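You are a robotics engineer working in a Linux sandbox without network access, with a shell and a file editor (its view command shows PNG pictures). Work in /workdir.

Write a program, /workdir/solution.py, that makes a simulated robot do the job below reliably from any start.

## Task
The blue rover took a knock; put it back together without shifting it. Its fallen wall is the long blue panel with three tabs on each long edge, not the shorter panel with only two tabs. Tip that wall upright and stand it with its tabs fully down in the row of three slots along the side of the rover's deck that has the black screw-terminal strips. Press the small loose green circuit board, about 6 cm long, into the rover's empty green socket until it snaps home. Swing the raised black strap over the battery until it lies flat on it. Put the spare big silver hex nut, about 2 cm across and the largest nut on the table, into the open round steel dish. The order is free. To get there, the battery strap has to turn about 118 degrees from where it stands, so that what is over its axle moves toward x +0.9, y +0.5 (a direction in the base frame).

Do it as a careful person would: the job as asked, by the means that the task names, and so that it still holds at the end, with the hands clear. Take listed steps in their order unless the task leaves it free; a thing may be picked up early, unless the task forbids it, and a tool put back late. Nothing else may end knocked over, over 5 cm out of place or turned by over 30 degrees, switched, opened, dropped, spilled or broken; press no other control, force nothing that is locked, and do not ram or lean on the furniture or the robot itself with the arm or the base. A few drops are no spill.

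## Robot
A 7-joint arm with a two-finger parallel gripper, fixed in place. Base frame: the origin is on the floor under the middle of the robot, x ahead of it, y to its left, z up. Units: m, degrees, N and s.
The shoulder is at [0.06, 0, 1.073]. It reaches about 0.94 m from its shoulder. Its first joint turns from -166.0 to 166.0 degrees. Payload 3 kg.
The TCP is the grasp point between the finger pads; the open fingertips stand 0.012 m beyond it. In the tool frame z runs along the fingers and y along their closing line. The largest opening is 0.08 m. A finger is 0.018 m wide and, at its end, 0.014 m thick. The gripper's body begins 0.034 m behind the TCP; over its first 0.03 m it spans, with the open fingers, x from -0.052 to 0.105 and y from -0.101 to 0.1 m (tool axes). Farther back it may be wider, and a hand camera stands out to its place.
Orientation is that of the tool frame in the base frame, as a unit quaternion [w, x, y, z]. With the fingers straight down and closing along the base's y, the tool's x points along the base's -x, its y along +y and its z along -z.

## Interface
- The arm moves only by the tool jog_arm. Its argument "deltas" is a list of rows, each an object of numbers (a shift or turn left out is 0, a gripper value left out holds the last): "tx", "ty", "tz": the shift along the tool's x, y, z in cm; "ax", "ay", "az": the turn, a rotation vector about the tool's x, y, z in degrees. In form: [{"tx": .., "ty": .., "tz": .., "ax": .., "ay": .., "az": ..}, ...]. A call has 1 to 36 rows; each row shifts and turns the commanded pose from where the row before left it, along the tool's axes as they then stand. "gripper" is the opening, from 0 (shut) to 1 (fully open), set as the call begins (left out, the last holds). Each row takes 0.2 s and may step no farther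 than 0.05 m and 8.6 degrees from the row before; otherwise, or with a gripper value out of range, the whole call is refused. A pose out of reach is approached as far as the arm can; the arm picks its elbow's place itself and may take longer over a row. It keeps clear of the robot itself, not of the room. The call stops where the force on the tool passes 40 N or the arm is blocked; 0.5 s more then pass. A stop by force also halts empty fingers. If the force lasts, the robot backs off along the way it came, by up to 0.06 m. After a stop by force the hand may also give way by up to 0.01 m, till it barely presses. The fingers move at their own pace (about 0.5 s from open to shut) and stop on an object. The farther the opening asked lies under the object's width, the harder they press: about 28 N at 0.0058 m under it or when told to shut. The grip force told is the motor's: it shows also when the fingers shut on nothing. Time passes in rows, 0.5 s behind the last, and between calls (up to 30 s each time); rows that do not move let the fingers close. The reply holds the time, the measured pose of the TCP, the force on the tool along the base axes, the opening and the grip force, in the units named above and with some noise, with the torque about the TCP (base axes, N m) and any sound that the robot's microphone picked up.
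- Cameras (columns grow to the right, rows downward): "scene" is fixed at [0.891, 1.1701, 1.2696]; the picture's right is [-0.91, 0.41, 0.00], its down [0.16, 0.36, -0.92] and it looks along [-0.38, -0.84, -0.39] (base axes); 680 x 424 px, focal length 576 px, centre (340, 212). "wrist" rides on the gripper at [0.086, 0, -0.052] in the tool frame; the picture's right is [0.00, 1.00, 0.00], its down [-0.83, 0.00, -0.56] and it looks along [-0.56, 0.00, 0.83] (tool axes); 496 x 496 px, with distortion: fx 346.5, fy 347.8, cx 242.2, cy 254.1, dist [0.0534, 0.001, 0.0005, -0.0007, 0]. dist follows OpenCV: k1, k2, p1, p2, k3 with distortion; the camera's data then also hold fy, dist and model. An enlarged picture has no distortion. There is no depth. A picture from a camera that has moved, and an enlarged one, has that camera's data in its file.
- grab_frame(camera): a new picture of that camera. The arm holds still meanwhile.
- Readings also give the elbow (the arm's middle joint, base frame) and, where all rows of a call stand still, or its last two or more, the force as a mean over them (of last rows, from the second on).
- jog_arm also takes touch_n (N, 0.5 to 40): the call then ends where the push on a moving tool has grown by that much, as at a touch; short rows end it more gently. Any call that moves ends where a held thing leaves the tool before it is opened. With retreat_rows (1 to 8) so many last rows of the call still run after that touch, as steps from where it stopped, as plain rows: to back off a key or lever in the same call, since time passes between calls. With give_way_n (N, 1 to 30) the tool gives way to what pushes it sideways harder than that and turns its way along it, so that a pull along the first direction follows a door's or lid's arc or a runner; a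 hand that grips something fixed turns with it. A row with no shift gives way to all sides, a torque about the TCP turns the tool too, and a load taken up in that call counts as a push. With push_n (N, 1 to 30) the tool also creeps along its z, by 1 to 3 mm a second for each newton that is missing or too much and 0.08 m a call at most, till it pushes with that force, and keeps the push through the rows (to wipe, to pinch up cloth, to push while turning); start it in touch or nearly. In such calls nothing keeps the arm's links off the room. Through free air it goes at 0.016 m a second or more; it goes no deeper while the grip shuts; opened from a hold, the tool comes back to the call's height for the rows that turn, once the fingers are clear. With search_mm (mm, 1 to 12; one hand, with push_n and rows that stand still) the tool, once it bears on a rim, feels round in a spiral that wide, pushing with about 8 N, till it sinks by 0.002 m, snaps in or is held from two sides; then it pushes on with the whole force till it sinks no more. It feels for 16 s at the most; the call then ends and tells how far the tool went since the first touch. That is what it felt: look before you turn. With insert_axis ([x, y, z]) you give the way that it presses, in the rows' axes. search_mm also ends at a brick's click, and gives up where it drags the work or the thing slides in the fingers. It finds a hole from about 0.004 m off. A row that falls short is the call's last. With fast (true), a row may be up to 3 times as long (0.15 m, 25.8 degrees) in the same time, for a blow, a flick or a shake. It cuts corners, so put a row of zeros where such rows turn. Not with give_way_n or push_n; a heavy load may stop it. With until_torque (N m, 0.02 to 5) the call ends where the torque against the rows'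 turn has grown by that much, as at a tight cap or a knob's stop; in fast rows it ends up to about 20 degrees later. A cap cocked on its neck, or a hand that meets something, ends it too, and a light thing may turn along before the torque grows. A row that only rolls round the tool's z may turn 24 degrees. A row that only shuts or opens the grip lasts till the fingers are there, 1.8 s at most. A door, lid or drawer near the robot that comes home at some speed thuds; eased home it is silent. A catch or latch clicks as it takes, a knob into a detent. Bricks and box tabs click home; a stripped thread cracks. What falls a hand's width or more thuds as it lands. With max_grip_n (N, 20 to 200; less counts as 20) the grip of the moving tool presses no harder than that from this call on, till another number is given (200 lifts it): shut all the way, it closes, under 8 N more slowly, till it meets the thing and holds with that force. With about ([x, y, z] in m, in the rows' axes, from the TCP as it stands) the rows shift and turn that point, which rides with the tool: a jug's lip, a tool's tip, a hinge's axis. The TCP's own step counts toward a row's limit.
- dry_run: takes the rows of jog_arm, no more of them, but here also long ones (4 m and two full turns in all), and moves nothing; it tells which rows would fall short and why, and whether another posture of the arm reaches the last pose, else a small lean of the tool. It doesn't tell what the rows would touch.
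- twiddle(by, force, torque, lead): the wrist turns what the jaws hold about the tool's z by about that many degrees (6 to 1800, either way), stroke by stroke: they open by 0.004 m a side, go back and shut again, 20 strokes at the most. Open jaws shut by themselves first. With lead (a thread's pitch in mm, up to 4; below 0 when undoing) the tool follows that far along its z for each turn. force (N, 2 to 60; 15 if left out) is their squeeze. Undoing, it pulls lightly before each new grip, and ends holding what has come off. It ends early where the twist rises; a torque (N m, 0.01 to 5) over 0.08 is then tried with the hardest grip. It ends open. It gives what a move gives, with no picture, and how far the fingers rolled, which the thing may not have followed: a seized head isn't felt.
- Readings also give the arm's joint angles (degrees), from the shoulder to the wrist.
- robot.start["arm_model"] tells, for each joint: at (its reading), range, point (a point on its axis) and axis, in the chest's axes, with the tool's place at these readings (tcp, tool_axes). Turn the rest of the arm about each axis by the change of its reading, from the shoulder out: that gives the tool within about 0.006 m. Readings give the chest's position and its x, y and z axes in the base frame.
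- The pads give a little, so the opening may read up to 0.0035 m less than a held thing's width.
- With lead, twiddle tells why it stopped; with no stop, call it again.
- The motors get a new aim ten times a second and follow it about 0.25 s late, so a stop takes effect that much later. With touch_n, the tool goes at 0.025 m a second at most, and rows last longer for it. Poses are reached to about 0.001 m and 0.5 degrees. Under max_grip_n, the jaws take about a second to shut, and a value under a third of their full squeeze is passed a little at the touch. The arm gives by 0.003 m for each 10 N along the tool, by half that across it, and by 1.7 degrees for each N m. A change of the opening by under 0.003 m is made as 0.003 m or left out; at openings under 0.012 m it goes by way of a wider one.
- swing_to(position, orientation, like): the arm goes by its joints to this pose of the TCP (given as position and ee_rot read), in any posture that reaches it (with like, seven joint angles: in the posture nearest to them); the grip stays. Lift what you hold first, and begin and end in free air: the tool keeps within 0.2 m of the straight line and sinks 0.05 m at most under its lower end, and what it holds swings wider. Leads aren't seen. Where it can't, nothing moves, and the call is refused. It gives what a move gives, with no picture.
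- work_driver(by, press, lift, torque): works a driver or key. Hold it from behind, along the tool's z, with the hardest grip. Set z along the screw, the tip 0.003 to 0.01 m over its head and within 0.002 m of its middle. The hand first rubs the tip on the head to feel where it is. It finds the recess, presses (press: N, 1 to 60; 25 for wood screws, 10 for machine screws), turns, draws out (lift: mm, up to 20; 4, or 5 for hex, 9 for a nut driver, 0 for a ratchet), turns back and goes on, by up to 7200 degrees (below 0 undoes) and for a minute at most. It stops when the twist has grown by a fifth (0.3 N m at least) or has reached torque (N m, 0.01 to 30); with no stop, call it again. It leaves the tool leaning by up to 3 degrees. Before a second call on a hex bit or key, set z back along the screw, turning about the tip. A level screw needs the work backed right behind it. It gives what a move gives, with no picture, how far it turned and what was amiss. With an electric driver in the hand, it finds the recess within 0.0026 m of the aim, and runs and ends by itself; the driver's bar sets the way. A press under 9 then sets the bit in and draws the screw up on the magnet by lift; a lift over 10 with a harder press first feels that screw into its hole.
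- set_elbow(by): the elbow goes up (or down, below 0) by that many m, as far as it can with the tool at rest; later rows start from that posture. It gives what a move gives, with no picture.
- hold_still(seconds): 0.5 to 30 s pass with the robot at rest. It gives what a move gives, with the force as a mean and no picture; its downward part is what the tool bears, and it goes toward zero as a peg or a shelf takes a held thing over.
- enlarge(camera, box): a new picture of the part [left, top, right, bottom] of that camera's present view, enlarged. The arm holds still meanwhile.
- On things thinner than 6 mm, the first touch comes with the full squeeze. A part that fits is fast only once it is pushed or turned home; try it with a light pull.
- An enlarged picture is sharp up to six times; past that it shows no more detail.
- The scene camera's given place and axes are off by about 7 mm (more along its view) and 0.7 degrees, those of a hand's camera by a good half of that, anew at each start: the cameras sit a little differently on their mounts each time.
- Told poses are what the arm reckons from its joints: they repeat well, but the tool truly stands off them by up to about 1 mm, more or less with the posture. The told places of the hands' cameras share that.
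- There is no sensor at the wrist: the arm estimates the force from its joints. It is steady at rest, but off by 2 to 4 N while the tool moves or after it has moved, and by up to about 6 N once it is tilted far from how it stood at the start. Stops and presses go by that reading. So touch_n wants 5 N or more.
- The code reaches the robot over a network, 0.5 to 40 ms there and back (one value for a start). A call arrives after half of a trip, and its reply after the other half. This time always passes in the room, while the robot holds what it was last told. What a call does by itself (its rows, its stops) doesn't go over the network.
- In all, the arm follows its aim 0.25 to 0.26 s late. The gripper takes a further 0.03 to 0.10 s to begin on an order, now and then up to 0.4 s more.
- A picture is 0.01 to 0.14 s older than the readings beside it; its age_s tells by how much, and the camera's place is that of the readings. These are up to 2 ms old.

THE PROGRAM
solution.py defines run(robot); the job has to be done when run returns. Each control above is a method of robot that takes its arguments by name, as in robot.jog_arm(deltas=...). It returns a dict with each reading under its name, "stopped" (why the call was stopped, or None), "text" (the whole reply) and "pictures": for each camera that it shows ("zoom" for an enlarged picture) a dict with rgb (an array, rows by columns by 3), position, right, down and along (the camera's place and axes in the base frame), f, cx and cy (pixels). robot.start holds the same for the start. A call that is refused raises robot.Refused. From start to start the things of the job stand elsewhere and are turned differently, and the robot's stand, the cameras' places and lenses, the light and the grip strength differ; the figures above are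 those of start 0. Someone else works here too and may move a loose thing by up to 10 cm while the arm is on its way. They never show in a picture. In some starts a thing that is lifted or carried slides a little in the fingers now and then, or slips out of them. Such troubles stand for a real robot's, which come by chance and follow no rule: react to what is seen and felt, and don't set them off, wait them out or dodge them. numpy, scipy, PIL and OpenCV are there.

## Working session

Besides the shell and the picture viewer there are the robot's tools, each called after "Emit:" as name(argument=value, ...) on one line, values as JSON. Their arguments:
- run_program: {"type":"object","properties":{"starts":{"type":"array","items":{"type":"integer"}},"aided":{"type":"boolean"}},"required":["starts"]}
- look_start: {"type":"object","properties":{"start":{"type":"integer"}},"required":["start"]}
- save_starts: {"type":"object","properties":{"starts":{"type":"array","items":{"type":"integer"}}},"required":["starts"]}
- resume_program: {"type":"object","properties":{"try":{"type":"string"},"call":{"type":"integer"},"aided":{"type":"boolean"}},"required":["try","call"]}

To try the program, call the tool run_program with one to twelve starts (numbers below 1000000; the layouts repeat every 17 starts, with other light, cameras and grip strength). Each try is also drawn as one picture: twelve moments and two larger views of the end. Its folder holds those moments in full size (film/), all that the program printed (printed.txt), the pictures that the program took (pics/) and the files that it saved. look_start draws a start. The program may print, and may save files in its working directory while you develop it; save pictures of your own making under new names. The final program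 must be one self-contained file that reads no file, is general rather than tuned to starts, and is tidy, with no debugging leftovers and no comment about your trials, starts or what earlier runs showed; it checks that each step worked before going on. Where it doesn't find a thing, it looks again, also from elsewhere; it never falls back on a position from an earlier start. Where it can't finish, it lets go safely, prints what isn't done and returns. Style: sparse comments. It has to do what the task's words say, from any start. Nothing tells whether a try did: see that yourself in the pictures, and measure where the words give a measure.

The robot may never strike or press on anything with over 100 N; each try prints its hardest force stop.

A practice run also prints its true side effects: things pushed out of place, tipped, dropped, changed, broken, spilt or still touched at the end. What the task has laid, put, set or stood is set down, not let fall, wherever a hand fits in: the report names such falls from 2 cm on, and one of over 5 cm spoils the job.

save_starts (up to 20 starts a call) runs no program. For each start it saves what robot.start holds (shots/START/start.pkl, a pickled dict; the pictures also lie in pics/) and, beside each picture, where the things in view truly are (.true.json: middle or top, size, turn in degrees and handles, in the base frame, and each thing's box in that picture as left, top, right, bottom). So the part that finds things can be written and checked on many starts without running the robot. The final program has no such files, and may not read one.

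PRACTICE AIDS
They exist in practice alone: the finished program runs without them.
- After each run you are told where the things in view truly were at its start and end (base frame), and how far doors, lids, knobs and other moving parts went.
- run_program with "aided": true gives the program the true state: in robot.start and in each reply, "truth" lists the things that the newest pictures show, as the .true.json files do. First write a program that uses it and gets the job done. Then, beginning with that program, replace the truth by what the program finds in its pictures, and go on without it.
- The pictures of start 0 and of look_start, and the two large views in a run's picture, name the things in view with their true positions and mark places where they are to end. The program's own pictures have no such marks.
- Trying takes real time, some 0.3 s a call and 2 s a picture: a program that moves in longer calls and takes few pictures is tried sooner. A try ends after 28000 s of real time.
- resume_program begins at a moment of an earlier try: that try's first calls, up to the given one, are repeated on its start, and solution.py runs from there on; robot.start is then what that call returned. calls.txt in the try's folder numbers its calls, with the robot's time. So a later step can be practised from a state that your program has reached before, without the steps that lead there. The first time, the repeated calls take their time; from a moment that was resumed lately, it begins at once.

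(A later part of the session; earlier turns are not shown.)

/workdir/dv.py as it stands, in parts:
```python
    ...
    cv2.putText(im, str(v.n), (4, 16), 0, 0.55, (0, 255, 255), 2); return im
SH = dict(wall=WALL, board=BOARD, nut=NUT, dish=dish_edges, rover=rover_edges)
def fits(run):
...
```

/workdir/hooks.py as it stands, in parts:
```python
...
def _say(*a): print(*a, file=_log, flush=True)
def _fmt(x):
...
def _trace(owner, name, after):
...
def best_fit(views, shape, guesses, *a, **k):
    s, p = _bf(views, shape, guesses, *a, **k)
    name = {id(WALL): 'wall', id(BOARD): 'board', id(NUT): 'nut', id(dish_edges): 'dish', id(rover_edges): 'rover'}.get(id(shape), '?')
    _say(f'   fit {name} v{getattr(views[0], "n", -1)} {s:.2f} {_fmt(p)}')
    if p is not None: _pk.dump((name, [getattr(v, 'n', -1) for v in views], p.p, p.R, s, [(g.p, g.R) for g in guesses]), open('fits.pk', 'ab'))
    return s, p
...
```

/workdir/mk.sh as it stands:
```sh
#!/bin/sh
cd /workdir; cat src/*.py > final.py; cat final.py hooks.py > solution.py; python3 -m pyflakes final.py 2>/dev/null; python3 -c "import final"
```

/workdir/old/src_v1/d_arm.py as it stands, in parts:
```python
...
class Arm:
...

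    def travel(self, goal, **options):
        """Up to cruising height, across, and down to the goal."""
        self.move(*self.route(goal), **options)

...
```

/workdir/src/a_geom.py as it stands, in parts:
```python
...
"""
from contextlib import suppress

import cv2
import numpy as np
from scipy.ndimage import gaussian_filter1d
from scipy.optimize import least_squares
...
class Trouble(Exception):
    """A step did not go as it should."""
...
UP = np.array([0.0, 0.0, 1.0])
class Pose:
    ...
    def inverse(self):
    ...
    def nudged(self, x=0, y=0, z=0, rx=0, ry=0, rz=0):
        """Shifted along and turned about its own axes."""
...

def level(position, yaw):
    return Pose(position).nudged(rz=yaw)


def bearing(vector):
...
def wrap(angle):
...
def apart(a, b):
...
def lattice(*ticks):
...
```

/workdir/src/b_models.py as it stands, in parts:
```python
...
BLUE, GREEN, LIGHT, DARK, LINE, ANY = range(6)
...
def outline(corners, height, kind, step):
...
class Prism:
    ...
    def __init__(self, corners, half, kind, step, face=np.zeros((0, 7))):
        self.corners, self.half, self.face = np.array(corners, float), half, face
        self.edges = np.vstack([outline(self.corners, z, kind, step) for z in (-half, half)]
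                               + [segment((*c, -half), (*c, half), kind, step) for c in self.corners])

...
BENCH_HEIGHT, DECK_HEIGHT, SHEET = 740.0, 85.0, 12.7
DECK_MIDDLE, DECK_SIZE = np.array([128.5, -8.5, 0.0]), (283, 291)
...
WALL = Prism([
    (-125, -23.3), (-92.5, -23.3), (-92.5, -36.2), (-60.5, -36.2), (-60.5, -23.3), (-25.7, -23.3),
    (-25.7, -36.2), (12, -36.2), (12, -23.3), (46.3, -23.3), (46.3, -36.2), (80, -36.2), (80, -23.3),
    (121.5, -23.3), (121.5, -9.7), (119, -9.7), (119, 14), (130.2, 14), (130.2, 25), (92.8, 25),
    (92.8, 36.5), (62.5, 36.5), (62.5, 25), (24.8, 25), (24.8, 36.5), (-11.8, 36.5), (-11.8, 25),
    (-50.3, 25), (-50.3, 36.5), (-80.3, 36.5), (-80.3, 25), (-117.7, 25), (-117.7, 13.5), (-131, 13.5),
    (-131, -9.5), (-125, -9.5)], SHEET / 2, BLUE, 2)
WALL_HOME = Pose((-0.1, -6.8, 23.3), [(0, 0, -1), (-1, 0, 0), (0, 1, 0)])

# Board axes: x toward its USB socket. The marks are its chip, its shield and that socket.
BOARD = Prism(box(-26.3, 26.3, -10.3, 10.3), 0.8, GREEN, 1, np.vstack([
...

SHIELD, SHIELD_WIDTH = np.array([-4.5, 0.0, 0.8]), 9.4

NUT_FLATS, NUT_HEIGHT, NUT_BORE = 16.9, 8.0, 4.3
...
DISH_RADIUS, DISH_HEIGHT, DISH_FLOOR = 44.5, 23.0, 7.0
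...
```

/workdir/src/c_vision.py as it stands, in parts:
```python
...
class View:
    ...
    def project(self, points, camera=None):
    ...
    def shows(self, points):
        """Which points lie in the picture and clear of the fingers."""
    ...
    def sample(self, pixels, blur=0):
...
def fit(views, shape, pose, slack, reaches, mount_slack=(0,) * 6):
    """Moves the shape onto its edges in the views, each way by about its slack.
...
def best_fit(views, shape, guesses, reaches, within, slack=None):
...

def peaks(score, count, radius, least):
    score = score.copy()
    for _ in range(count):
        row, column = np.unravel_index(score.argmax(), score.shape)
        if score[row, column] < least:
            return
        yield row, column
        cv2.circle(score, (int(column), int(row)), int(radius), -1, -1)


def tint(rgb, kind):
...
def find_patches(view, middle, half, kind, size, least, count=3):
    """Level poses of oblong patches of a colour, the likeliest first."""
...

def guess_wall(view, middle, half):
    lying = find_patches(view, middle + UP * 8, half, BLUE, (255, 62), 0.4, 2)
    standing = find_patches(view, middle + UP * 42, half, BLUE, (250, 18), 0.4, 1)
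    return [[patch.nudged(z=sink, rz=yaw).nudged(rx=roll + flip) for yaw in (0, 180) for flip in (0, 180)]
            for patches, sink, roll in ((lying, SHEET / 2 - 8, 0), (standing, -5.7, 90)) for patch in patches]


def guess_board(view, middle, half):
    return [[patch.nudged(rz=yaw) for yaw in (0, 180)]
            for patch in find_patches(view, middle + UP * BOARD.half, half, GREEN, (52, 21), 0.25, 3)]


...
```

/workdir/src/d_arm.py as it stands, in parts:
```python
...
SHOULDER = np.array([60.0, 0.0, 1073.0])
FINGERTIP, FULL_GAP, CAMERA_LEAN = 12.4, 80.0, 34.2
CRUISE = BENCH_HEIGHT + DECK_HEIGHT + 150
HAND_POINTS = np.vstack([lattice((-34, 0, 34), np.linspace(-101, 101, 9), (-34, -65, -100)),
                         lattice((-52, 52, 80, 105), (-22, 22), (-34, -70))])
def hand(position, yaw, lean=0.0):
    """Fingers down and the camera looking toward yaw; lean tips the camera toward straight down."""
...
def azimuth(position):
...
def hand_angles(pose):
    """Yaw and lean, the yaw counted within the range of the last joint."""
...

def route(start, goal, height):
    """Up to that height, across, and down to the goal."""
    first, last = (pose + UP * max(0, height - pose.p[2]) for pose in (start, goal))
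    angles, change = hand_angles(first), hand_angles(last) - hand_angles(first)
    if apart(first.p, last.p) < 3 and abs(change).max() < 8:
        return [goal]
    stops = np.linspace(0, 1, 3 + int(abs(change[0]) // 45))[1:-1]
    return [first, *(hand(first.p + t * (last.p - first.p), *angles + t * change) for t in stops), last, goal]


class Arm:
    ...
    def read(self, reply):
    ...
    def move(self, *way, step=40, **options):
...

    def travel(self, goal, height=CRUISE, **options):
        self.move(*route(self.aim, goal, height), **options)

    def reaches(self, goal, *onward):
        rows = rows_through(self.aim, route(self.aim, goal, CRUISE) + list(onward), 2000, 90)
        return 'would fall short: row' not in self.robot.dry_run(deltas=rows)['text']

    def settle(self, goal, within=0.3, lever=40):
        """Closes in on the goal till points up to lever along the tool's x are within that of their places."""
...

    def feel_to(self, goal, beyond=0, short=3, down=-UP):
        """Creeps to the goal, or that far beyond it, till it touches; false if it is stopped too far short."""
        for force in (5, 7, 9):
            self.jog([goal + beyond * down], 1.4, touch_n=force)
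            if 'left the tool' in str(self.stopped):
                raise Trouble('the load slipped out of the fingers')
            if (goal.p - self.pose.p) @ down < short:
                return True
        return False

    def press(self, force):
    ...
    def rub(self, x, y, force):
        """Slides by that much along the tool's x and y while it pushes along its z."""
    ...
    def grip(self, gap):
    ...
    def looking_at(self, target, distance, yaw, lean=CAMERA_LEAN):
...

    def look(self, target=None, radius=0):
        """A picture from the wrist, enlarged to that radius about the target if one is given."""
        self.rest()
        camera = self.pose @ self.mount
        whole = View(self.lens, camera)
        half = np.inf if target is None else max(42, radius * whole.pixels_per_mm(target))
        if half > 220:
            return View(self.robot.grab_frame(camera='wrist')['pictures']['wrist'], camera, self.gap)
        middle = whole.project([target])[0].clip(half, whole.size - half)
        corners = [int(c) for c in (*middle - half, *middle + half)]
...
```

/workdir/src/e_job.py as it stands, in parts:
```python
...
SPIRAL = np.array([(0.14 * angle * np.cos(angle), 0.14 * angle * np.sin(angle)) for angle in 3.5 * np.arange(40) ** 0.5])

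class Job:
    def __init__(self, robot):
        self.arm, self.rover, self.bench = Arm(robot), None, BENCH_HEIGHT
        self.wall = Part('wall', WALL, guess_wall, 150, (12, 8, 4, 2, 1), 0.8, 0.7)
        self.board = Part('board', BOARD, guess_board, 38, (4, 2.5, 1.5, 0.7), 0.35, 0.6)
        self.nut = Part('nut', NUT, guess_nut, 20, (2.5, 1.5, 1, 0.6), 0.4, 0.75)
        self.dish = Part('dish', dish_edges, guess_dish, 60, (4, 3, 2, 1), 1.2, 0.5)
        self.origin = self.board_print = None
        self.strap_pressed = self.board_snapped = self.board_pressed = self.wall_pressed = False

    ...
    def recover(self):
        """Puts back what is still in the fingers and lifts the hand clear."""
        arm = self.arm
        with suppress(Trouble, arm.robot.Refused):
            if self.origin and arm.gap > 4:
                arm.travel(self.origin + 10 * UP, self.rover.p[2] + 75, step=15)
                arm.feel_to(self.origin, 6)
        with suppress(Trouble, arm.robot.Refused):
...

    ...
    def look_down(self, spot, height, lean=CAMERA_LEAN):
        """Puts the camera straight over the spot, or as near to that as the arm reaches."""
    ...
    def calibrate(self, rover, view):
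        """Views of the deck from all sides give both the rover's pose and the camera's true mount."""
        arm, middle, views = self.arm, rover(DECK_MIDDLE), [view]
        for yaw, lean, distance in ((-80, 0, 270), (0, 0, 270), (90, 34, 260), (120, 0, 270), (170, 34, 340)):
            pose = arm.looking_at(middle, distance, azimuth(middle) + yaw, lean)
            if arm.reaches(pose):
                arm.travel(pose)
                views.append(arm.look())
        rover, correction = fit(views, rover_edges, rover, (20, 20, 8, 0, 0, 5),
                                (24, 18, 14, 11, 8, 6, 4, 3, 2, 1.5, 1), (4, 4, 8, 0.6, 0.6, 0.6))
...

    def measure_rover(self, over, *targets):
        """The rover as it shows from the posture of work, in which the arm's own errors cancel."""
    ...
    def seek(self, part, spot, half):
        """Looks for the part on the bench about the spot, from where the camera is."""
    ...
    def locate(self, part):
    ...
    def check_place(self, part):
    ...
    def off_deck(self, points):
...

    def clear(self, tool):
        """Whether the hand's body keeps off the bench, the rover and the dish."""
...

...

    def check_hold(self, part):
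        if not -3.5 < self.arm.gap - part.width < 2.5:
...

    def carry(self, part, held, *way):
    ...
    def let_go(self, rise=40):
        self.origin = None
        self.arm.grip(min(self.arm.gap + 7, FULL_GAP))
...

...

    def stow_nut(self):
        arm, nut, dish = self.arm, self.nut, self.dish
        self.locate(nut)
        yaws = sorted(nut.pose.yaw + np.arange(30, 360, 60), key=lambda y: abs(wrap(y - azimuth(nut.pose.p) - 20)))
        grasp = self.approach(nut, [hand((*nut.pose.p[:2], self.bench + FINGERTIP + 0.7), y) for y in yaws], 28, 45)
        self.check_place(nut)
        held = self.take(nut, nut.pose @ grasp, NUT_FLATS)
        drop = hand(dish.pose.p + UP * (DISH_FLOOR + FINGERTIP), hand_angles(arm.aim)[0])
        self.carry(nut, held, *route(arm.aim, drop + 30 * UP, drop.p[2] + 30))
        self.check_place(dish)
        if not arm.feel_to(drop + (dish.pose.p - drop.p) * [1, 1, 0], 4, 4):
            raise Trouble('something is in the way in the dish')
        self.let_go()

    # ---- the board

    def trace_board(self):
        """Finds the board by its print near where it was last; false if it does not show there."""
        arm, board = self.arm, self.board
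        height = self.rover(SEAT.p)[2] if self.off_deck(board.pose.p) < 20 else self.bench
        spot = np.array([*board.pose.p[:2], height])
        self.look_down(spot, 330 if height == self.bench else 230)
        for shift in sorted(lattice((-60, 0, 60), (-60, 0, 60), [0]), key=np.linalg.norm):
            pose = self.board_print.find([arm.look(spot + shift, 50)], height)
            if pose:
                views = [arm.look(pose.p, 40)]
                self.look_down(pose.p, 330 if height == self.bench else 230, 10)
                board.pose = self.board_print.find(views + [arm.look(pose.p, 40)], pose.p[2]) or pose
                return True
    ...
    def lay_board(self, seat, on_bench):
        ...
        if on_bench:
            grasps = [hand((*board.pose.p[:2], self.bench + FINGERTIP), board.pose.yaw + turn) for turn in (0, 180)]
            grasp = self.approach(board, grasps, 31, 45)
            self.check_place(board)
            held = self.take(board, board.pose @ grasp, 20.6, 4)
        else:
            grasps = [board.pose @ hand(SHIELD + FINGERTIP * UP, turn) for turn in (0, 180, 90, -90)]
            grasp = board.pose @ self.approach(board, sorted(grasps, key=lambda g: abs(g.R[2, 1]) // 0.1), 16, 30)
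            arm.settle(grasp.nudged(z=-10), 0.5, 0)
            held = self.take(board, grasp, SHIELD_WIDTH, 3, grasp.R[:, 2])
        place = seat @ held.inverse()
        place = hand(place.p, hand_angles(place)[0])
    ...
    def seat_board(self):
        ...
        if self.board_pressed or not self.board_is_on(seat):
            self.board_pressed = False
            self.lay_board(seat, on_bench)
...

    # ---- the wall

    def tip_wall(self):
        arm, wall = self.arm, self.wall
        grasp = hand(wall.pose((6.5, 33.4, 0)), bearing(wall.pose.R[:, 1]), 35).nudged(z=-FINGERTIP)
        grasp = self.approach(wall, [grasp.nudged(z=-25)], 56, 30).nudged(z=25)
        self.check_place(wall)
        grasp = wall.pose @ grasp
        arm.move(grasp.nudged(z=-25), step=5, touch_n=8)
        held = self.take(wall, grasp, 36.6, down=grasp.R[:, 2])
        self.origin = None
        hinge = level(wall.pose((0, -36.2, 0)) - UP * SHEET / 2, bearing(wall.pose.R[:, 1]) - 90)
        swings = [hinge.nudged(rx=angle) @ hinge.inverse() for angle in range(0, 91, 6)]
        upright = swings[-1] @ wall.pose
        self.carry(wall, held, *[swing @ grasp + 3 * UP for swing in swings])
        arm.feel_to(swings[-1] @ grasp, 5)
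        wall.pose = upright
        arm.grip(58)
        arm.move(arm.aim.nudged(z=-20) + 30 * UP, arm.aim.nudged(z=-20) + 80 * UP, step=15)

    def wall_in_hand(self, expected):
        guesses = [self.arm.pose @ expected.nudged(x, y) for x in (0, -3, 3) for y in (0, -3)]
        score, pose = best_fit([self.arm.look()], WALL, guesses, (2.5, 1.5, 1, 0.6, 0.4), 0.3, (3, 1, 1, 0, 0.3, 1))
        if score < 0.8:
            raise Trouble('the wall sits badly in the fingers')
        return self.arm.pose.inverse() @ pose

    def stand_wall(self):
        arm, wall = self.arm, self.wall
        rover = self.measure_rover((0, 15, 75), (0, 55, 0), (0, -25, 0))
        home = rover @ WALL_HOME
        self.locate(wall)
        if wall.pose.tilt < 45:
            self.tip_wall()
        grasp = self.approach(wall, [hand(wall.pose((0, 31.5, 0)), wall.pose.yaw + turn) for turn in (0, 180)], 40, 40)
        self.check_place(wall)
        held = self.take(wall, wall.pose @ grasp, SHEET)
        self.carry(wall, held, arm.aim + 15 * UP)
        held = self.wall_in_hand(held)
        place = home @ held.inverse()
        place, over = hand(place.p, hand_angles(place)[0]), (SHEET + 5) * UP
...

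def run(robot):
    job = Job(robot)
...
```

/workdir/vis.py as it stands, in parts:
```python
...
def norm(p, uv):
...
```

```bash
cd /workdir && cp -r src old/src_v2 && python3 - <<'EOF'
import re
def sub(f, a, b, n=1):
    s = open(f).read(); assert s.count(a) >= 1, (f, a); open(f, 'w').write(s.replace(a, b, n))

sub('src/a_geom.py', "from contextlib import suppress\n", "from collections import namedtuple\nfrom contextlib import suppress\nfrom itertools import islice\n")
sub('src/a_geom.py', "import gaussian_filter1d", "import gaussian_filter1d, map_coordinates")
sub('src/a_geom.py', "def level(position, yaw):", '''def pointing(position, along, across):
    """Its y lies across, and its z as near to along as that allows."""
    x = np.cross(across, along)
    x /= np.linalg.norm(x)
    return Pose(position, np.c_[x, across, np.cross(x, across)])


def level(position, yaw):''')
sub('src/b_models.py', "        self.edges = np.vstack([outline(self.corners", "        self.points = np.vstack([np.c_[self.corners, np.full(len(corners), z)] for z in (-half, half)])\n        self.edges = np.vstack([outline(self.corners")
sub('src/b_models.py', "# Board axes:", '''
def wall_top_edges(eye):
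    edges = WALL(eye)
    return edges[edges[:, 1] > 20]


# Board axes:''')
sub('src/c_vision.py', "def peaks(score", '''def fit_inside(views, points, kind, guesses, floor):
    """Poses, the best first, that keep the points over the floor and within the colour in all views."""
    gaps = [cv2.distanceTransform(np.uint8(tint(view.rgb, kind) < 0.5), cv2.DIST_L2, 5) for view in views]

    def errors(step, guess):
        placed = guess.nudged(*step)(points)
        outside = [np.where(view.shows(placed), map_coordinates(gap, view.project(placed).T[::-1], order=1), 4)
                   for view, gap in zip(views, gaps)]
        return np.concatenate([*outside, 3 * (floor - placed[:, 2]).clip(0)])

    results = []
    for pose in guesses:
        for tolerance in (20, 2):
            result = least_squares(errors, np.zeros(6), loss='cauchy', f_scale=tolerance, max_nfev=20, args=(pose,))
            pose = pose.nudged(*result.x)
        results.append((result.cost, pose))
    return [pose for _, pose in sorted(results, key=lambda pair: pair[0])]


def peaks(score''')
s = open('src/c_vision.py').read()
a = s.index('def guess_wall'); b = s.index('def guess_board')
s = s[:a] + '''def flips(pose):
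    return [pose.nudged(rz=yaw).nudged(rx=roll) for yaw in (0, 180) for roll in (0, 180)]


def guess_wall(view, middle, half):
    return [flips(patch.nudged(z=SHEET / 2 - 8)) for patch in find_patches(view, middle + UP * 8, half, BLUE, (255, 62), 0.4, 2)]


''' + s[b:]
open('src/c_vision.py', 'w').write(s)

sub('src/d_arm.py', '''def route(start, goal, height):
    """Up to that height, across, and down to the goal."""''', '''def route(start, goal, height, laden=True):
    """Up to that height, across, and down to the goal; an empty hand makes wide turns upright."""''')
sub('src/d_arm.py', '''    return [first, *(hand(first.p + t * (last.p - first.p), *angles + t * change) for t in stops), last, goal]''',
'''    keep = (1, laden or abs(change[0]) < 60)
    return [first, *(hand(first.p + t * (last.p - first.p), *(angles + t * change) * keep) for t in stops), last, goal]''')
sub('src/d_arm.py', '''    def travel(self, goal, height=CRUISE, **options):
        self.move(*route(self.aim, goal, height), **options)''', '''    def travel(self, goal, **options):
        self.move(*route(self.aim, goal, CRUISE, laden=False), **options)''')
sub('src/d_arm.py', "route(self.aim, goal, CRUISE) + list(onward)", "route(self.aim, goal, CRUISE, laden=False) + list(onward)")
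sub('src/d_arm.py', '''    def feel_to(self, goal, beyond=0, short=3, down=-UP):
        """Creeps to the goal, or that far beyond it, till it touches; false if it is stopped too far short."""
''', '''    def feel_to(self, goal, beyond=0, short=3, down=-UP):
        """Creeps to the goal, or that far beyond it, till it touches; false if it is stopped too far short."""
''')
open('src/d_arm.py', 'a').write('')
sub('src/d_arm.py', "    def look(self, target=None", '''    def look_around(self, target, ways):
        """Pictures of the target from those of the (yaw, lean, distance) that the arm reaches."""
        views = []
        for yaw, lean, distance in ways:
            pose = self.looking_at(target, distance, yaw, lean)
            if self.reaches(pose):
                self.travel(pose, gripper=1.0)
                views.append(self.look())
        return views

    def load_pattern(self):
        """The fine markings on the strip that runs from between the fingers toward the camera."""
        view = self.look()
        xs, ys = np.arange(0, 80, 0.25), np.arange(-4.5, 4.6, 0.25)
        red = view.sample(view.project(self.pose(lattice(xs, ys, [0]))).reshape(len(ys), len(xs), 2))[..., 0]
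        fine, coarse = (cv2.GaussianBlur(np.log(red + 10), (0, 0), blur) for blur in (1, 4))
        return np.tanh(10 * (fine - coarse))

    def look(self, target=None''')

f = 'src/e_job.py'
sub(f, "\n\n\nclass Job:", "\n\nGrasp = namedtuple('Grasp', 'tool width gap')\n\n\nclass Job:")
sub(f, "self.origin = self.board_print = None", "self.put_down = self.board_print = self.yard = self.wall_home = None")
sub(f, "self.board_pressed = self.wall_pressed = False", "self.board_pressed = False")
sub(f, '''        """Puts back what is still in the fingers and lifts the hand clear."""''', '''        """Sets down what is still in the fingers and lifts the hand clear."""''')
sub(f, '''            if self.origin and arm.gap > 4:
                arm.travel(self.origin + 10 * UP, self.rover.p[2] + 75, step=15)
                arm.feel_to(self.origin, 6)''', '''            if self.put_down and arm.gap > 4:
                far = apart(arm.aim.p, self.put_down.p) > 20
                arm.move(*route(arm.aim, self.put_down + 25 * UP, self.rover.p[2] + 90 if far else 0), step=15)
                arm.feel_to(self.put_down, 6, 20)''')
sub(f, '''        arm, middle, views = self.arm, rover(DECK_MIDDLE), [view]
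        for yaw, lean, distance in ((-80, 0, 270), (0, 0, 270), (90, 34, 260), (120, 0, 270), (170, 34, 340)):
            pose = arm.looking_at(middle, distance, azimuth(middle) + yaw, lean)
            if arm.reaches(pose):
                arm.travel(pose)
                views.append(arm.look())
''', '''        arm, middle = self.arm, rover(DECK_MIDDLE)
        ways = np.array([(-80, 0, 270), (0, 0, 270), (90, 34, 260), (120, 0, 270), (170, 34, 340)])
        views = [view] + arm.look_around(middle, ways + (azimuth(middle), 0, 0))
''')
s = open(f).read()
a = s.index('    def clear(self, tool)'); b = s.index('    def check_hold')
s = s[:a] + '''    def floor(self, points):
        """How high the bench, the rover or the dish may reach under each point."""
        heights = np.where(self.off_deck(points) < 28, DECK_HEIGHT + 40, 3)
        if self.dish.pose:
            heights = np.maximum(heights, (apart(points, self.dish.pose.p) < DISH_RADIUS + 20) * (DISH_HEIGHT + 5))
        return self.bench + heights

    def clear(self, tool):
        body = tool(HAND_POINTS)
        return (body[:, 2] > self.floor(body)).all()

    def approach(self, part, grasps, distance):
        """Stops that far short of a workable grasp, another one after each miss; returns it in the part's axes."""
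        arm = self.arm
        workable = (g for g in grasps if self.clear(g.tool) and arm.reaches(g.tool.nudged(z=-distance), g.tool))
        workable = list(islice(workable, part.blocked + 1))
        if not workable:
            raise Trouble(f'there is no way to the {part.name}')
        tool, part.width, gap = workable[part.blocked % len(workable)]
        arm.travel(tool.nudged(z=-distance), gripper=gap / FULL_GAP)
        return part.pose.inverse() @ tool

    def take(self, part, grasp, beyond=0):
        """Shuts the fingers on the part, the grasp given in its axes; returns its pose in the tool's axes."""
        arm, tool = self.arm, part.pose @ grasp
        if not arm.feel_to(tool, beyond, down=tool.R[:, 2]):
            part.blocked += 1
            raise Trouble(f'something is in the way at the {part.name}')
        arm.grip(0)
        self.check_hold(part)
        self.put_down, held = arm.pose, arm.pose.inverse() @ part.pose
        return held + (0, grasp.inverse().p[1] - held.p[1], 0)

''' + s[b:]
s = s.replace("self.origin = None", "self.put_down = None")
a = s.index('    def stow_nut'); b = s.index('    # ---- the board')
s = s[:a] + '''    def stow_nut(self):
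        arm, nut, dish = self.arm, self.nut, self.dish
        self.locate(nut)
        spot = np.array([*nut.pose.p[:2], self.bench + 0.7])
        tools = [hand(spot, nut.pose.yaw + turn, lean).nudged(z=-FINGERTIP - 0.15 * abs(lean))
                 for lean in (0, -15) for turn in range(30, 360, 60)]

        def awkwardness(tool):
            crowding = max(0, DISH_RADIUS + 12 - apart(tool([(0, 24, 0), (0, -24, 0)]), dish.pose.p).min())
            return 20 * crowding + abs(hand_angles(tool) - (azimuth(spot) + 20, 0)) @ (1, 20)

        grasp = self.approach(nut, [Grasp(tool, NUT_FLATS, 28) for tool in sorted(tools, key=awkwardness)], 45)
        self.check_place(nut)
        held = self.take(nut, grasp)
        spot = level(dish.pose.p, azimuth(dish.pose.p))((-6, 0, DISH_FLOOR + 1))
        yaws = hand_angles(arm.aim)[0], azimuth(spot)
        drops = (hand(spot, yaw, lean).nudged(z=-FINGERTIP) for yaw, lean in zip(yaws, (0, -15)))
        drop = next((drop for drop in drops if arm.reaches(drop + 12 * (drop.p - SHOULDER) / 800)), None)
        if drop is None:
            raise Trouble('the dish is out of reach')
        self.carry(nut, held, *route(arm.aim, drop + 30 * UP, drop.p[2] + 30))
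        drop = dish.pose.inverse() @ drop
        self.check_place(dish)
        if not arm.feel_to(dish.pose @ drop, 5, 4):
            raise Trouble('something is in the way in the dish')
        self.let_go()

''' + s[b:]
s = s.replace('''            grasps = [hand((*board.pose.p[:2], self.bench + FINGERTIP), board.pose.yaw + turn) for turn in (0, 180)]
            grasp = self.approach(board, grasps, 31, 45)
            self.check_place(board)
            held = self.take(board, board.pose @ grasp, 20.6, 4)
        else:
            grasps = [board.pose @ hand(SHIELD + FINGERTIP * UP, turn) for turn in (0, 180, 90, -90)]
            grasp = board.pose @ self.approach(board, sorted(grasps, key=lambda g: abs(g.R[2, 1]) // 0.1), 16, 30)
            arm.settle(grasp.nudged(z=-10), 0.5, 0)
            held = self.take(board, grasp, SHIELD_WIDTH, 3, grasp.R[:, 2])
''', '''            tools = [hand((*board.pose.p[:2], self.bench + FINGERTIP), board.pose.yaw + turn) for turn in (0, 180)]
            grasp = self.approach(board, [Grasp(tool, BOARD_WIDTH, 31) for tool in tools], 45)
            self.check_place(board)
        else:
            tools = [board.pose @ hand(SHIELD + FINGERTIP * UP, turn) for turn in (0, 180, 90, -90)]
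            tools.sort(key=lambda tool: abs(tool.R[2, 1]) // 0.1)
            grasp = self.approach(board, [Grasp(tool, SHIELD_WIDTH, 16) for tool in tools], 30)
            arm.settle(board.pose @ grasp.nudged(z=-10), 0.5, 0)
        held = self.take(board, grasp, 3.5)
''')
a = s.index('    # ---- the wall'); b = s.index('def run(robot)')
s = s[:a] + '''    # ---- the wall

    def wall_laid(self, pose):
        """The wall let down onto the bench from this pose: on its tabs if they point downward, else flat."""
        spot = level((*pose.p[:2], self.bench), pose.yaw)
        if pose.R[2, 1] > 0.6:
            return spot.nudged(z=WALL_FOOT, rx=90)
        return spot.nudged(z=SHEET / 2, rx=0 if pose.R[2, 2] > 0 else 180)

    def wall_is_at(self, pose, within):
        return abs(self.wall.pose(WALL.points) - pose(WALL.points)).max() < within

    def trace_wall(self):
        """Finds the wall near where it was last, however it stands or leans; false if it does not show there."""
        wall = self.wall
        spot = np.array([*wall.pose.p[:2], self.bench + 60])
        ways = np.array([(60, 34, 360), (0, 0, 340), (70, 0, 340), (150, 0, 340)])
        views = self.arm.look_around(spot, ways + (azimuth(spot), 0, 0))
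        if len(views) < 3:
            return False
        guesses = [level(spot, wall.pose.yaw).nudged(*shift, rx=roll)
                   for shift in lattice((-70, 0, 70), (-60, 0, 60), (-30, 50)) for roll in (0, 90)]
        for _ in range(2):
            guesses = [flip for pose in fit_inside(views, WALL.points, BLUE, guesses, self.bench)[:3] for flip in flips(pose)]
        score, pose = best_fit(views, WALL, guesses[::4], (4, 2, 1), 0.8, (3, 3, 3, 3, 1, 1))
        if score > 0.45:
            wall.pose = pose
            if self.wall_is_at(self.wall_laid(pose), 3):
                wall.pose = self.wall_laid(pose)
        return score > 0.45

    def find_wall(self):
        wall = self.wall
        if wall.pose:
            spot = np.array([*wall.pose.p[:2], self.bench])
            if self.look_down(spot, 390) and self.seek(wall, spot, 280) or self.trace_wall():
                return
        self.locate(wall)
        if not self.yard:
            # The wall is tipped and turned where it was found lying, though well off the rover.
            self.yard = level(wall.pose.p, bearing(wall.pose.R[:, 1]) - 90)
            self.yard += self.way_out([wall.pose.p], 180)

    def way_out(self, points, distance):
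        """The shortest shift that brings the points that far off the deck."""
        shifts = (length * sign * axis for length in range(0, 700, 5) for sign in (1, -1) for axis in self.rover.R.T[:2])
        return next(shift for shift in shifts if (self.off_deck(points + shift) > distance).all())

    def wall_in_yard(self):
        pose = self.wall.pose
        if self.wall_laid(pose).tilt < 45:
            return self.yard.nudged(ry=0 if pose.R[2, 2] > 0 else 180)
        turn = 0 if abs(wrap(pose.yaw - self.yard.yaw)) < 90 else 180
        return self.wall_laid(self.yard.nudged(y=-WALL_FOOT - SHEET / 2, rz=turn).nudged(rx=90))

    def wall_grasps(self):
        """By its faces if it stands, across it if it lies, else by a middle tab."""
        pose, grasps = self.wall.pose, []
        along, across, normal = pose.R.T
        depth = -5.3 * normal[2]
        for side in (1, -1):
            if across[2] > 0.8:
                grasps.append(Grasp(pointing(pose((0, 19, 0)), -across, side * normal), SHEET, 36))
            if abs(normal[2]) > 0.8:
                grasps.append(Grasp(pointing(pose((0, 0, depth)), -UP, side * across), 72.7, FULL_GAP))
        for lean in (0, 30, -30, -55):
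            for x, y, width in sorted(MIDDLE_TABS, key=lambda tab: -round(tab[1] * across[2] / 8)):
                for side in (1, -1):
                    tool = pointing((0, 0, 0), -UP, side * along).nudged(ry=lean)
                    tip = pose((x, y + np.sign(y) * 9 * abs(tool.R[:, 0] @ across), depth)) + UP * abs(lean) / 7
                    if np.sign(y) * across @ tool.R[:, 2] < 0.6:
                        grasps.append(Grasp(tool + tip, width, 56))
        return [grasp._replace(tool=grasp.tool.nudged(z=-FINGERTIP)) for grasp in grasps]

    def shift_wall(self):
        """Brings the wall back to the yard from where it was put or where it fell."""
        arm, wall, goal = self.arm, self.wall, self.wall_in_yard()
        change = goal @ wall.pose.inverse()
        grasp = self.approach(wall, (grasp for grasp in self.wall_grasps()
                                     if self.clear(change @ grasp.tool) and arm.reaches(change @ grasp.tool)), 40)
        if self.wall_is_at(self.wall_laid(wall.pose), 1):
            self.check_place(wall)
        held = self.take(wall, grasp)
        self.put_down, points = None, wall.pose(WALL.points)
        out = self.way_out(points[points[:, 2] < self.rover.p[2] - 25], 30)
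        self.carry(wall, held, arm.aim + 3 * UP, arm.aim + 3 * UP + out)
        self.put_down = place = goal @ held.inverse()
        across = (goal.p - wall.pose.p) * [1, 1, 0]
        points = np.vstack([wall.pose(WALL.points) + t * across for t in np.linspace(0, 1, 15)])
        lifted = arm.aim + UP * max(5, (self.floor(points) - points[:, 2]).max() + 15)
        levelled = self.wall_laid(wall.pose + across) @ held.inverse() + 35 * UP
        self.carry(wall, held, lifted, lifted + across, levelled, *route(levelled, place + 25 * UP, levelled.p[2]))
        arm.feel_to(place, 6, 20)
        wall.pose = goal
        self.let_go(60)

    def tip_wall(self):
        arm, wall = self.arm, self.wall
        x, _, width = MIDDLE_TABS[0]
        tool = hand(wall.pose((x, 33.4, 0)), bearing(wall.pose.R[:, 1]), 35).nudged(z=-FINGERTIP)
        grasp = self.approach(wall, [Grasp(tool, width, 56)], 50)
        self.check_place(wall)
        held, tool = self.take(wall, grasp), wall.pose @ grasp
        self.put_down = None
        hinge = level(wall.pose((0, -WALL_FOOT, 0)) - UP * SHEET / 2, bearing(wall.pose.R[:, 1]) - 90)
        swings = [hinge.nudged(rx=angle) @ hinge.inverse() for angle in range(0, 91, 6)]
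        upright = swings[-1] @ wall.pose
        self.carry(wall, held, *[swing @ tool + 3 * UP for swing in swings])
        arm.feel_to(swings[-1] @ tool, 5)
        wall.pose = upright
        arm.grip(58)
        arm.move(arm.aim.nudged(z=-20) + 30 * UP, arm.aim.nudged(z=-20) + 80 * UP, step=15)

    def check_seat_in_hand(self, pattern):
        match = cv2.matchTemplate(self.arm.load_pattern(), pattern[4:-4, 40:-40], cv2.TM_CCOEFF_NORMED)
        if abs(match.max(0).argmax() - 40) > 5:
            raise Trouble('the wall has slid in the fingers')

    def slot_wall(self):
        arm, wall = self.arm, self.wall
        rover = self.measure_rover((0, 15, 75), (0, 55, 0), (0, -25, 0))
        home = rover @ WALL_HOME
        tools = [hand(wall.pose((0, 31.5, 0)), wall.pose.yaw + turn) for turn in (0, 180)]
        change = home @ wall.pose.inverse()
        grasp = self.approach(wall, (Grasp(tool, SHEET, 40) for tool in tools if arm.reaches(change @ tool)), 40)
        self.check_place(wall)
        held = self.take(wall, grasp)
        pattern = arm.load_pattern()
        held = arm.pose.inverse() @ fit([arm.look()], WALL, arm.pose @ held, (0, 0, 1, 0, 0.3, 0), (1.5, 1, 0.6, 0.4))[0]
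        place = home @ held.inverse()
        place, over = hand(place.p, hand_angles(place)[0]), (SHEET + 15) * UP
        turned = Pose(arm.aim.p, place.R)
        self.carry(wall, held, *route(arm.aim, turned + 30 * UP, turned.p[2] + 30))
        self.put_down = turned
        self.check_seat_in_hand(pattern)
        entry = place + rover.R[:, 1] * ((turned.p - place.p) @ rover.R[:, 1]) + over
        for goal in (entry, (entry.p - place.p - over) / 2, np.zeros(3)):
            self.carry(wall, held, goal if isinstance(goal, Pose) else place + over + goal)
            self.check_seat_in_hand(pattern)
        arm.settle(place + (SHEET + 3) * UP, 0.3, 85)
        self.check_hold(wall)
        if not arm.feel_to(place + SHEET * UP, 4):
            raise Trouble('something is in the way over the slots')
        for step in np.diff(SPIRAL, axis=0):
            if arm.pose.p[2] < place.p[2] + SHEET - 2.5:
                break
            arm.rub(*step, 5)
        arm.aim = arm.pose
        if not arm.feel_to(place + (arm.pose.p - place.p) * [1, 1, 0], 3, 2):
            raise Trouble('the tabs do not go into the slots')
        arm.press(8)
        wall.pose = self.wall_home = home
        self.let_go(50)

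    def stand_wall(self):
        self.wall_home = None
        self.find_wall()
        if not self.wall_is_at(self.wall_in_yard(), 20) or not self.wall_is_at(self.wall_laid(self.wall.pose), 1):
            self.shift_wall()
            self.find_wall()
            if not self.wall_is_at(self.wall_in_yard(), 20):
                raise Trouble('the wall did not stay where it was put')
        if self.wall.pose.tilt < 45:
            self.tip_wall()
        self.slot_wall()

    def wall_is_home(self):
        if not self.wall_home:
            return False
        home, yaw = self.wall_home, self.rover.yaw + 180
        views = self.arm.look_around(home.p, ((yaw, 10, 270), (yaw, -10, 270)))
        score, pose = best_fit(views, wall_top_edges, [home], (6, 4, 2, 1), 0.8, (2, 4, 1, 0.5, 0.5, 2))
        return score > 0.6 and abs((home.inverse() @ pose)(WALL.points) - WALL.points).max() < 4


''' + s[b:]
open(f, 'w').write(s)
sub('src/b_models.py', "WALL_HOME =", "WALL_FOOT, MIDDLE_TABS = 36.2, ((6.5, 26.5, 36.6), (-6.9, -24.8, 37.7))\nWALL_HOME =")
sub('src/b_models.py', "SHIELD, SHIELD_WIDTH = np.array([-4.5, 0.0, 0.8]), 9.4", "BOARD_WIDTH, SHIELD, SHIELD_WIDTH = 20.6, np.array([-4.5, 0.0, 0.8]), 9.4")
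EOF
cat >> hooks.py <<'EOF'
for _n in ('trace_wall', 'find_wall'):
    _trace(Job, _n, lambda s, a, r: f'{r} {_fmt(s.rover.inverse() @ s.wall.pose)} x{(s.rover.inverse() @ s.wall.pose).R[:, 0]}')
_trace(Job, 'slot_wall', lambda s, a, r: '')
_mt = cv2.matchTemplate
def _mt2(*a):
    m = _mt(*a); _say('  pattern', m.max(0).argmax() - 40, m.max(1).argmax() - 4, f'{m.max():.2f} at0 {m[:, 38:43].max():.2f}'); return m
cv2.matchTemplate = _mt2
EOF
sed -i "s/id(rover_edges): 'rover'}/id(rover_edges): 'rover', id(wall_top_edges): 'top'}/" hooks.py
sed -i "s/rover=rover_edges)/rover=rover_edges, top=wall_top_edges)/" dv.py
./mk.sh
```

```text
(no output)
```

```bash
cd /workdir && cat > ed.py <<'EOF'
def sub(f, a, b):
    f = f if '.' in f else {'a': 'src/a_geom.py', 'b': 'src/b_models.py', 'c': 'src/c_vision.py', 'd': 'src/d_arm.py', 'e': 'src/e_job.py'}[f]
    s = open(f).read(); assert s.count(a) == 1, (s.count(a), a); open(f, 'w').write(s.replace(a, b))
def between(f, a, b, new):
    f = f if '.' in f else {'a': 'src/a_geom.py', 'b': 'src/b_models.py', 'c': 'src/c_vision.py', 'd': 'src/d_arm.py', 'e': 'src/e_job.py'}[f]
    s = open(f).read(); i = s.index(a); j = s.index(b, i) if b else len(s); open(f, 'w').write(s[:i] + new + s[j:])
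EOF
python3 - <<'EOF'
from ed import *
sub('e', '''        entry = place + rover.R[:, 1] * ((turned.p - place.p) @ rover.R[:, 1]) + over
        for goal in (entry, (entry.p - place.p - over) / 2, np.zeros(3)):
            self.carry(wall, held, goal if isinstance(goal, Pose) else place + over + goal)
''', '''        lead = rover.R[:, 1] * ((turned.p - place.p) @ rover.R[:, 1])
        for share in (1, 0.5, 0):
            self.carry(wall, held, place + over + share * lead)
''')
sub('e', "for x, y, width in sorted(MIDDLE_TABS, key=lambda tab: -round(tab[1] * across[2] / 8)):", "for x, y, width in MIDDLE_TABS:")
sub('e', "+ UP * abs(lean) / 7", "+ UP * abs(lean * normal[2]) / 7")
sub('e', "tool.R[:, 2] < 0.6:", "tool.R[:, 2] < 0.15:")
EOF
./mk.sh
```

```text
(no output)
```

Emit:
run_program(starts=[4,11,18,13])

```text
start 4: the program ran to its end; ended at 282 s after 194 calls; force stops 0; side effects: none; picture: runs/026_start4/film.png
truly, at the start (base frame, m): slotted wall panel middle [0.269, 0.447, 0.746], turned -60.0 degrees; rover chassis middle [0.574, 0.358, 0.805], turned 120.0 degrees; battery strap middle [0.61, 0.198, 0.88], turned to 120.0 degrees (shut -3.0, open 170.0); nut middle [0.403, 0.544, 0.744], turned 135.0 degrees; steel parts dish middle [0.324, 0.622, 0.752], turned 137.0 degrees; motor nut middle [0.587, 0.143, 0.827], turned 120.0 degrees; motor nut middle [0.611, 0.155, 0.827], turned 120.0 degrees; motor nut middle [0.573, 0.17, 0.827], turned 120.0 degrees; motor nut middle [0.595, 0.183, 0.827], turned 120.0 degrees; drive wheel middle [0.555, 0.142, 0.778], turned to 0.0 degrees (shut 0.0, open 360.0); balance wire middle [0.693, 0.085, 0.798]; balance wire middle [0.696, 0.086, 0.799]; balance wire middle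 [0.698, 0.088, 0.798]; balance wire middle [0.701, 0.089, 0.798]; rover battery middle [0.636, 0.236, 0.839], turned 120.0 degrees; balance board middle [0.661, -0.039, 0.744], turned 135.0 degrees
truly, at the end (base frame, m): slotted wall panel middle [0.512, 0.206, 0.849], turned 120.0 degrees; far deck slots top [0.508, 0.212, 0.812], turned 120.0 degrees; rover chassis middle [0.576, 0.358, 0.805], turned 120.0 degrees; battery strap middle [0.651, 0.222, 0.852], turned to -0.4 degrees (shut -3.0, open 170.0); nut middle [0.322, 0.616, 0.751], turned 136.0 degrees; steel parts dish middle [0.324, 0.622, 0.752], turned 137.0 degrees; rover battery middle [0.636, 0.236, 0.839], turned 120.0 degrees; reverse switch middle [0.589, 0.319, 0.837], slid to 0.0 (shut 0.0, open 0.003); controller module middle [0.642, 0.34, 0.849], turned 121.0 degrees; test button middle [0.578, 0.333, 0.835], slid to -0.0 (shut 0.0, open 0.001); motor nut middle [0.595, 0.183, 0.827], turned 120.0 degrees; caster nut middle [0.554, 0.326, 0.827], turned 120.0 degrees; motor nut middle [0.573, 0.17, 0.827], turned 120.0 degrees; caster nut middle [0.603, 0.354, 0.827], turned 120.0 degrees; motor nut middle [0.61, 0.155, 0.827], turned 120.0 degrees; motor nut middle [0.587, 0.143, 0.827], turned 120.0 degrees
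truly, parts that move: battery strap turns from -3 (shut) to 170 (open) degrees: 120 at the start, -0.4 to 120 on the way, -0.4 at the end; drive wheel turns from 0 (shut) to 360 (open) degrees: 0 at the start, 0 to 0 on the way, 0 at the end; test button slides from 0 (shut) to 1 (open) mm: -0 at the start, -0 to -0 on the way, -0 at the end; brass wool slides from 0 (shut) to 11 (open) mm: -0 at the start, -0 to -0 on the way, -0 at the end; work lamp switch slides from 0 (shut) to 8 (open) mm: 8 at the start, 8 to 8 on the way, 8 at the end; reverse switch slides from 0 (shut) to 3 (open) mm: 0 at the start, 0 to 0 on the way, 0 at the end; light switch slides from 0 (shut) to 3 (open) mm: 0 at the start, 0 to 0 on the way, 0 at the end; glue gun trigger slides from 0 (shut) to 8 (open) mm: -0 at the start, -0 to -0 on the way, -0 at the end
T: the nut has left its place [ 79. 339. -27.]

start 11: the program ran to its end; ended at 350 s after 259 calls; force stops 0; side effects: none; picture: runs/026_start11/film.png
truly, at the start (base frame, m): slotted wall panel middle [0.198, 0.447, 0.746], turned -60.0 degrees; far deck slots top [0.438, 0.211, 0.812], turned 120.0 degrees; rover chassis middle [0.504, 0.358, 0.805], turned 120.0 degrees; battery strap middle [0.54, 0.198, 0.88], turned to 120.0 degrees (shut -3.0, open 170.0); nut middle [0.332, 0.544, 0.744], turned 135.0 degrees; steel parts dish middle [0.279, 0.64, 0.752], turned 49.0 degrees; motor nut middle [0.503, 0.17, 0.827], turned 120.0 degrees; motor nut middle [0.517, 0.143, 0.827], turned 120.0 degrees; motor nut middle [0.524, 0.183, 0.827], turned 120.0 degrees; motor nut middle [0.54, 0.155, 0.827], turned 120.0 degrees; rover battery middle [0.565, 0.236, 0.839], turned 120.0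 degrees; drive wheel middle [0.484, 0.142, 0.778], turned to 0.0 degrees (shut 0.0, open 360.0); caster nut middle [0.482, 0.326, 0.827], turned 120.0 degrees; balance wire middle [0.622, 0.085, 0.798]; balance wire middle [0.625, 0.086, 0.799]; balance wire middle [0.627, 0.088, 0.798]
truly, at the end (base frame, m): slotted wall panel middle [0.441, 0.206, 0.849], turned 120.0 degrees; far deck slots top [0.438, 0.211, 0.812], turned 120.0 degrees; rover chassis middle [0.504, 0.358, 0.805], turned 120.0 degrees; battery strap middle [0.58, 0.222, 0.852], turned to -0.4 degrees (shut -3.0, open 170.0); nut middle [0.277, 0.633, 0.751], turned 135.0 degrees; steel parts dish middle [0.278, 0.641, 0.752], turned 49.0 degrees; rover battery middle [0.565, 0.236, 0.839], turned 120.0 degrees; reverse switch middle [0.518, 0.319, 0.837], slid to 0.0 (shut 0.0, open 0.003); controller module middle [0.57, 0.341, 0.849], turned 120.0 degrees; test button middle [0.507, 0.333, 0.835], slid to -0.0 (shut 0.0, open 0.001); motor nut middle [0.524, 0.183, 0.827], turned 120.0 degrees; motor nut middle [0.503, 0.17, 0.827], turned 120.0 degrees; caster nut middle [0.483, 0.326, 0.827], turned 120.0 degrees; motor nut middle [0.54, 0.155, 0.827], turned 120.0 degrees; caster nut middle [0.531, 0.354, 0.827], turned 120.0 degrees; motor nut middle [0.516, 0.143, 0.827], turned 120.0 degrees
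truly, parts that move: battery strap turns from -3 (shut) to 170 (open) degrees: 120 at the start, -0.4 to 120 on the way, -0.4 at the end; drive wheel turns from 0 (shut) to 360 (open) degrees: 0 at the start, 0 to 0 on the way, 0 at the end; test button slides from 0 (shut) to 1 (open) mm: -0 at the start, -0 to -0 on the way, -0 at the end; brass wool slides from 0 (shut) to 11 (open) mm: -0 at the start, -0 to -0 on the way, -0 at the end; work lamp switch slides from 0 (shut) to 8 (open) mm: 8 at the start, 8 to 8 on the way, 8 at the end; reverse switch slides from 0 (shut) to 3 (open) mm: 0 at the start, 0 to 0 on the way, 0 at the end; light switch slides from 0 (shut) to 3 (open) mm: 0 at the start, 0 to 0 on the way, 0 at the end; glue gun trigger slides from 0 (shut) to 8 (open) mm: -0 at the start, -0 to -0 on the way, -0 at the end
T: the board lies beside its seat [179.  63. 167.]
T: the wall has left its place [-156.  334.  -27.]

start 18: the program ran to its end; ended at 319 s after 227 calls; force stops 0; side effects: none; picture: runs/026_start18/film.png
truly, at the start (base frame, m): slotted wall panel middle [0.269, 0.518, 0.746], turned -60.0 degrees; far deck slots top [0.508, 0.282, 0.812], turned 120.0 degrees; rover chassis middle [0.574, 0.429, 0.805], turned 120.0 degrees; battery strap middle [0.61, 0.269, 0.88], turned to 120.0 degrees (shut -3.0, open 170.0); nut middle [0.403, 0.615, 0.744], turned 135.0 degrees; steel parts dish middle [0.332, 0.709, 0.752], turned 137.0 degrees; motor nut middle [0.573, 0.241, 0.827], turned 120.0 degrees; motor nut middle [0.595, 0.254, 0.827], turned 120.0 degrees; rover battery middle [0.636, 0.307, 0.839], turned 120.0 degrees; motor nut middle [0.587, 0.214, 0.827], turned 120.0 degrees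; controller module middle [0.446, 0.544, 0.742], turned 135.0 degrees; motor nut middle [0.611, 0.226, 0.827], turned 120.0 degrees; timber stand middle [0.63, 0.321, 0.776], turned 120.0 degrees; drive wheel middle [0.555, 0.212, 0.778], turned to 0.0 degrees (shut 0.0, open 360.0); motor nut middle [0.708, 0.316, 0.827], turned 120.0 degrees; motor nut middle [0.732, 0.329, 0.827], turned 120.0 degrees
truly, at the end (base frame, m): slotted wall panel middle [0.512, 0.277, 0.849], turned 120.0 degrees; far deck slots top [0.508, 0.282, 0.812], turned 120.0 degrees; rover chassis middle [0.575, 0.429, 0.805], turned 120.0 degrees; battery strap middle [0.651, 0.293, 0.852], turned to -0.4 degrees (shut -3.0, open 170.0); nut middle [0.327, 0.701, 0.751], turned 135.0 degrees; steel parts dish middle [0.332, 0.709, 0.752], turned 137.0 degrees; rover battery middle [0.636, 0.307, 0.839], turned 120.0 degrees; light switch middle [0.585, 0.388, 0.837], slid to -0.0 (shut 0.0, open 0.003); reverse switch middle [0.588, 0.39, 0.837], slid to 0.0 (shut 0.0, open 0.003); controller module middle [0.641, 0.412, 0.849], turned 120.0 degrees; test button middle [0.577, 0.404, 0.835], slid to -0.0 (shut 0.0, open 0.001); motor nut middle [0.595, 0.254, 0.827], turned 120.0 degrees; caster nut middle [0.553, 0.397, 0.827], turned 120.0 degrees; motor nut middle [0.573, 0.241, 0.827], turned 120.0 degrees; motor nut middle [0.611, 0.226, 0.827], turned 120.0 degrees; caster nut middle [0.602, 0.425, 0.827], turned 120.0 degrees
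truly, parts that move: battery strap turns from -3 (shut) to 170 (open) degrees: 120 at the start, -0.4 to 120 on the way, -0.4 at the end; drive wheel turns from 0 (shut) to 360 (open) degrees: 0 at the start, 0 to 0 on the way, 0 at the end; test button slides from 0 (shut) to 1 (open) mm: -0 at the start, -0 to -0 on the way, -0 at the end; brass wool slides from 0 (shut) to 11 (open) mm: -0 at the start, -0 to -0 on the way, -0 at the end; work lamp switch slides from 0 (shut) to 8 (open) mm: 8 at the start, 8 to 8 on the way, 8 at the end; reverse switch slides from 0 (shut) to 3 (open) mm: 0 at the start, 0 to 0 on the way, 0 at the end; light switch slides from 0 (shut) to 3 (open) mm: -0 at the start, -0 to -0 on the way, -0 at the end; glue gun trigger slides from 0 (shut) to 8 (open) mm: -0 at the start, -0 to -0 on the way, -0 at the end
T: a move ended early (stopped in row 8: the held thing left the tool; th [ 81. 260.  18.]

start 13: the program ran to its end; ended at 311 s after 227 calls; force stops 0; side effects: none; picture: runs/026_start13/film.png
truly, at the start (base frame, m): slotted wall panel middle [0.269, 0.518, 0.746], turned -60.0 degrees; far deck slots top [0.508, 0.282, 0.812], turned 120.0 degrees; rover chassis middle [0.574, 0.429, 0.805], turned 120.0 degrees; battery strap middle [0.61, 0.269, 0.88], turned to 120.0 degrees (shut -3.0, open 170.0); nut middle [0.403, 0.615, 0.744], turned 135.0 degrees; steel parts dish middle [0.403, 0.728, 0.752], turned 135.0 degrees; controller module middle [0.446, 0.544, 0.742], turned 135.0 degrees; work lamp switch middle [0.113, 0.585, 0.774], slid to 0.008 (shut 0.0, open 0.008); rover battery middle [0.636, 0.307, 0.839], turned 120.0 degrees; motor nut middle [0.595, 0.254,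 0.827], turned 120.0 degrees; motor nut middle [0.587, 0.214, 0.827], turned 120.0 degrees; timber stand middle [0.63, 0.321, 0.776], turned 120.0 degrees; motor nut middle [0.611, 0.226, 0.827], turned 120.0 degrees; drive wheel middle [0.555, 0.212, 0.778], turned to 0.0 degrees (shut 0.0, open 360.0); alcohol pad tin middle [0.184, 0.721, 0.749], turned 135.0 degrees
truly, at the end (base frame, m): slotted wall panel middle [0.511, 0.276, 0.849], turned 120.0 degrees; far deck slots top [0.508, 0.282, 0.812], turned 120.0 degrees; rover chassis middle [0.575, 0.429, 0.805], turned 120.0 degrees; battery strap middle [0.651, 0.293, 0.852], turned to -0.4 degrees (shut -3.0, open 170.0); nut middle [0.4, 0.724, 0.751], turned 125.0 degrees; steel parts dish middle [0.403, 0.728, 0.752], turned 135.0 degrees; rover battery middle [0.636, 0.307, 0.839], turned 120.0 degrees; light switch middle [0.585, 0.388, 0.837], slid to 0.0 (shut 0.0, open 0.003); controller module middle [0.64, 0.411, 0.849], turned 120.0 degrees; motor nut middle [0.595, 0.254, 0.827], turned 120.0 degrees; test button middle [0.577, 0.404, 0.835], slid to -0.0 (shut 0.0, open 0.001); motor nut middle [0.573, 0.241, 0.827], turned 120.0 degrees; caster nut middle [0.553, 0.397, 0.827], turned 120.0 degrees; motor nut middle [0.61, 0.226, 0.827], turned 120.0 degrees; motor nut middle [0.587, 0.214, 0.827], turned 120.0 degrees; caster nut middle [0.601, 0.425, 0.827], turned 120.0 degrees
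truly, parts that move: battery strap turns from -3 (shut) to 170 (open) degrees: 120 at the start, -0.4 to 120 on the way, -0.4 at the end; work lamp switch slides from 0 (shut) to 8 (open) mm: 8 at the start, 8 to 8 on the way, 8 at the end; drive wheel turns from 0 (shut) to 360 (open) degrees: 0 at the start, 0 to 0 on the way, 0 at the end; test button slides from 0 (shut) to 1 (open) mm: -0 at the start, -0 to -0 on the way, -0 at the end; brass wool slides from 0 (shut) to 11 (open) mm: -0 at the start, -0 to -0 on the way, -0 at the end; glue gun trigger slides from 0 (shut) to 8 (open) mm: -0 at the start, -0 to -0 on the way, -0 at the end; reverse switch slides from 0 (shut) to 3 (open) mm: 0 at the start, 0 to 0 on the way, 0 at the end; light switch slides from 0 (shut) to 3 (open) mm: 0 at the start, 0 to 0 on the way, 0 at the end
```

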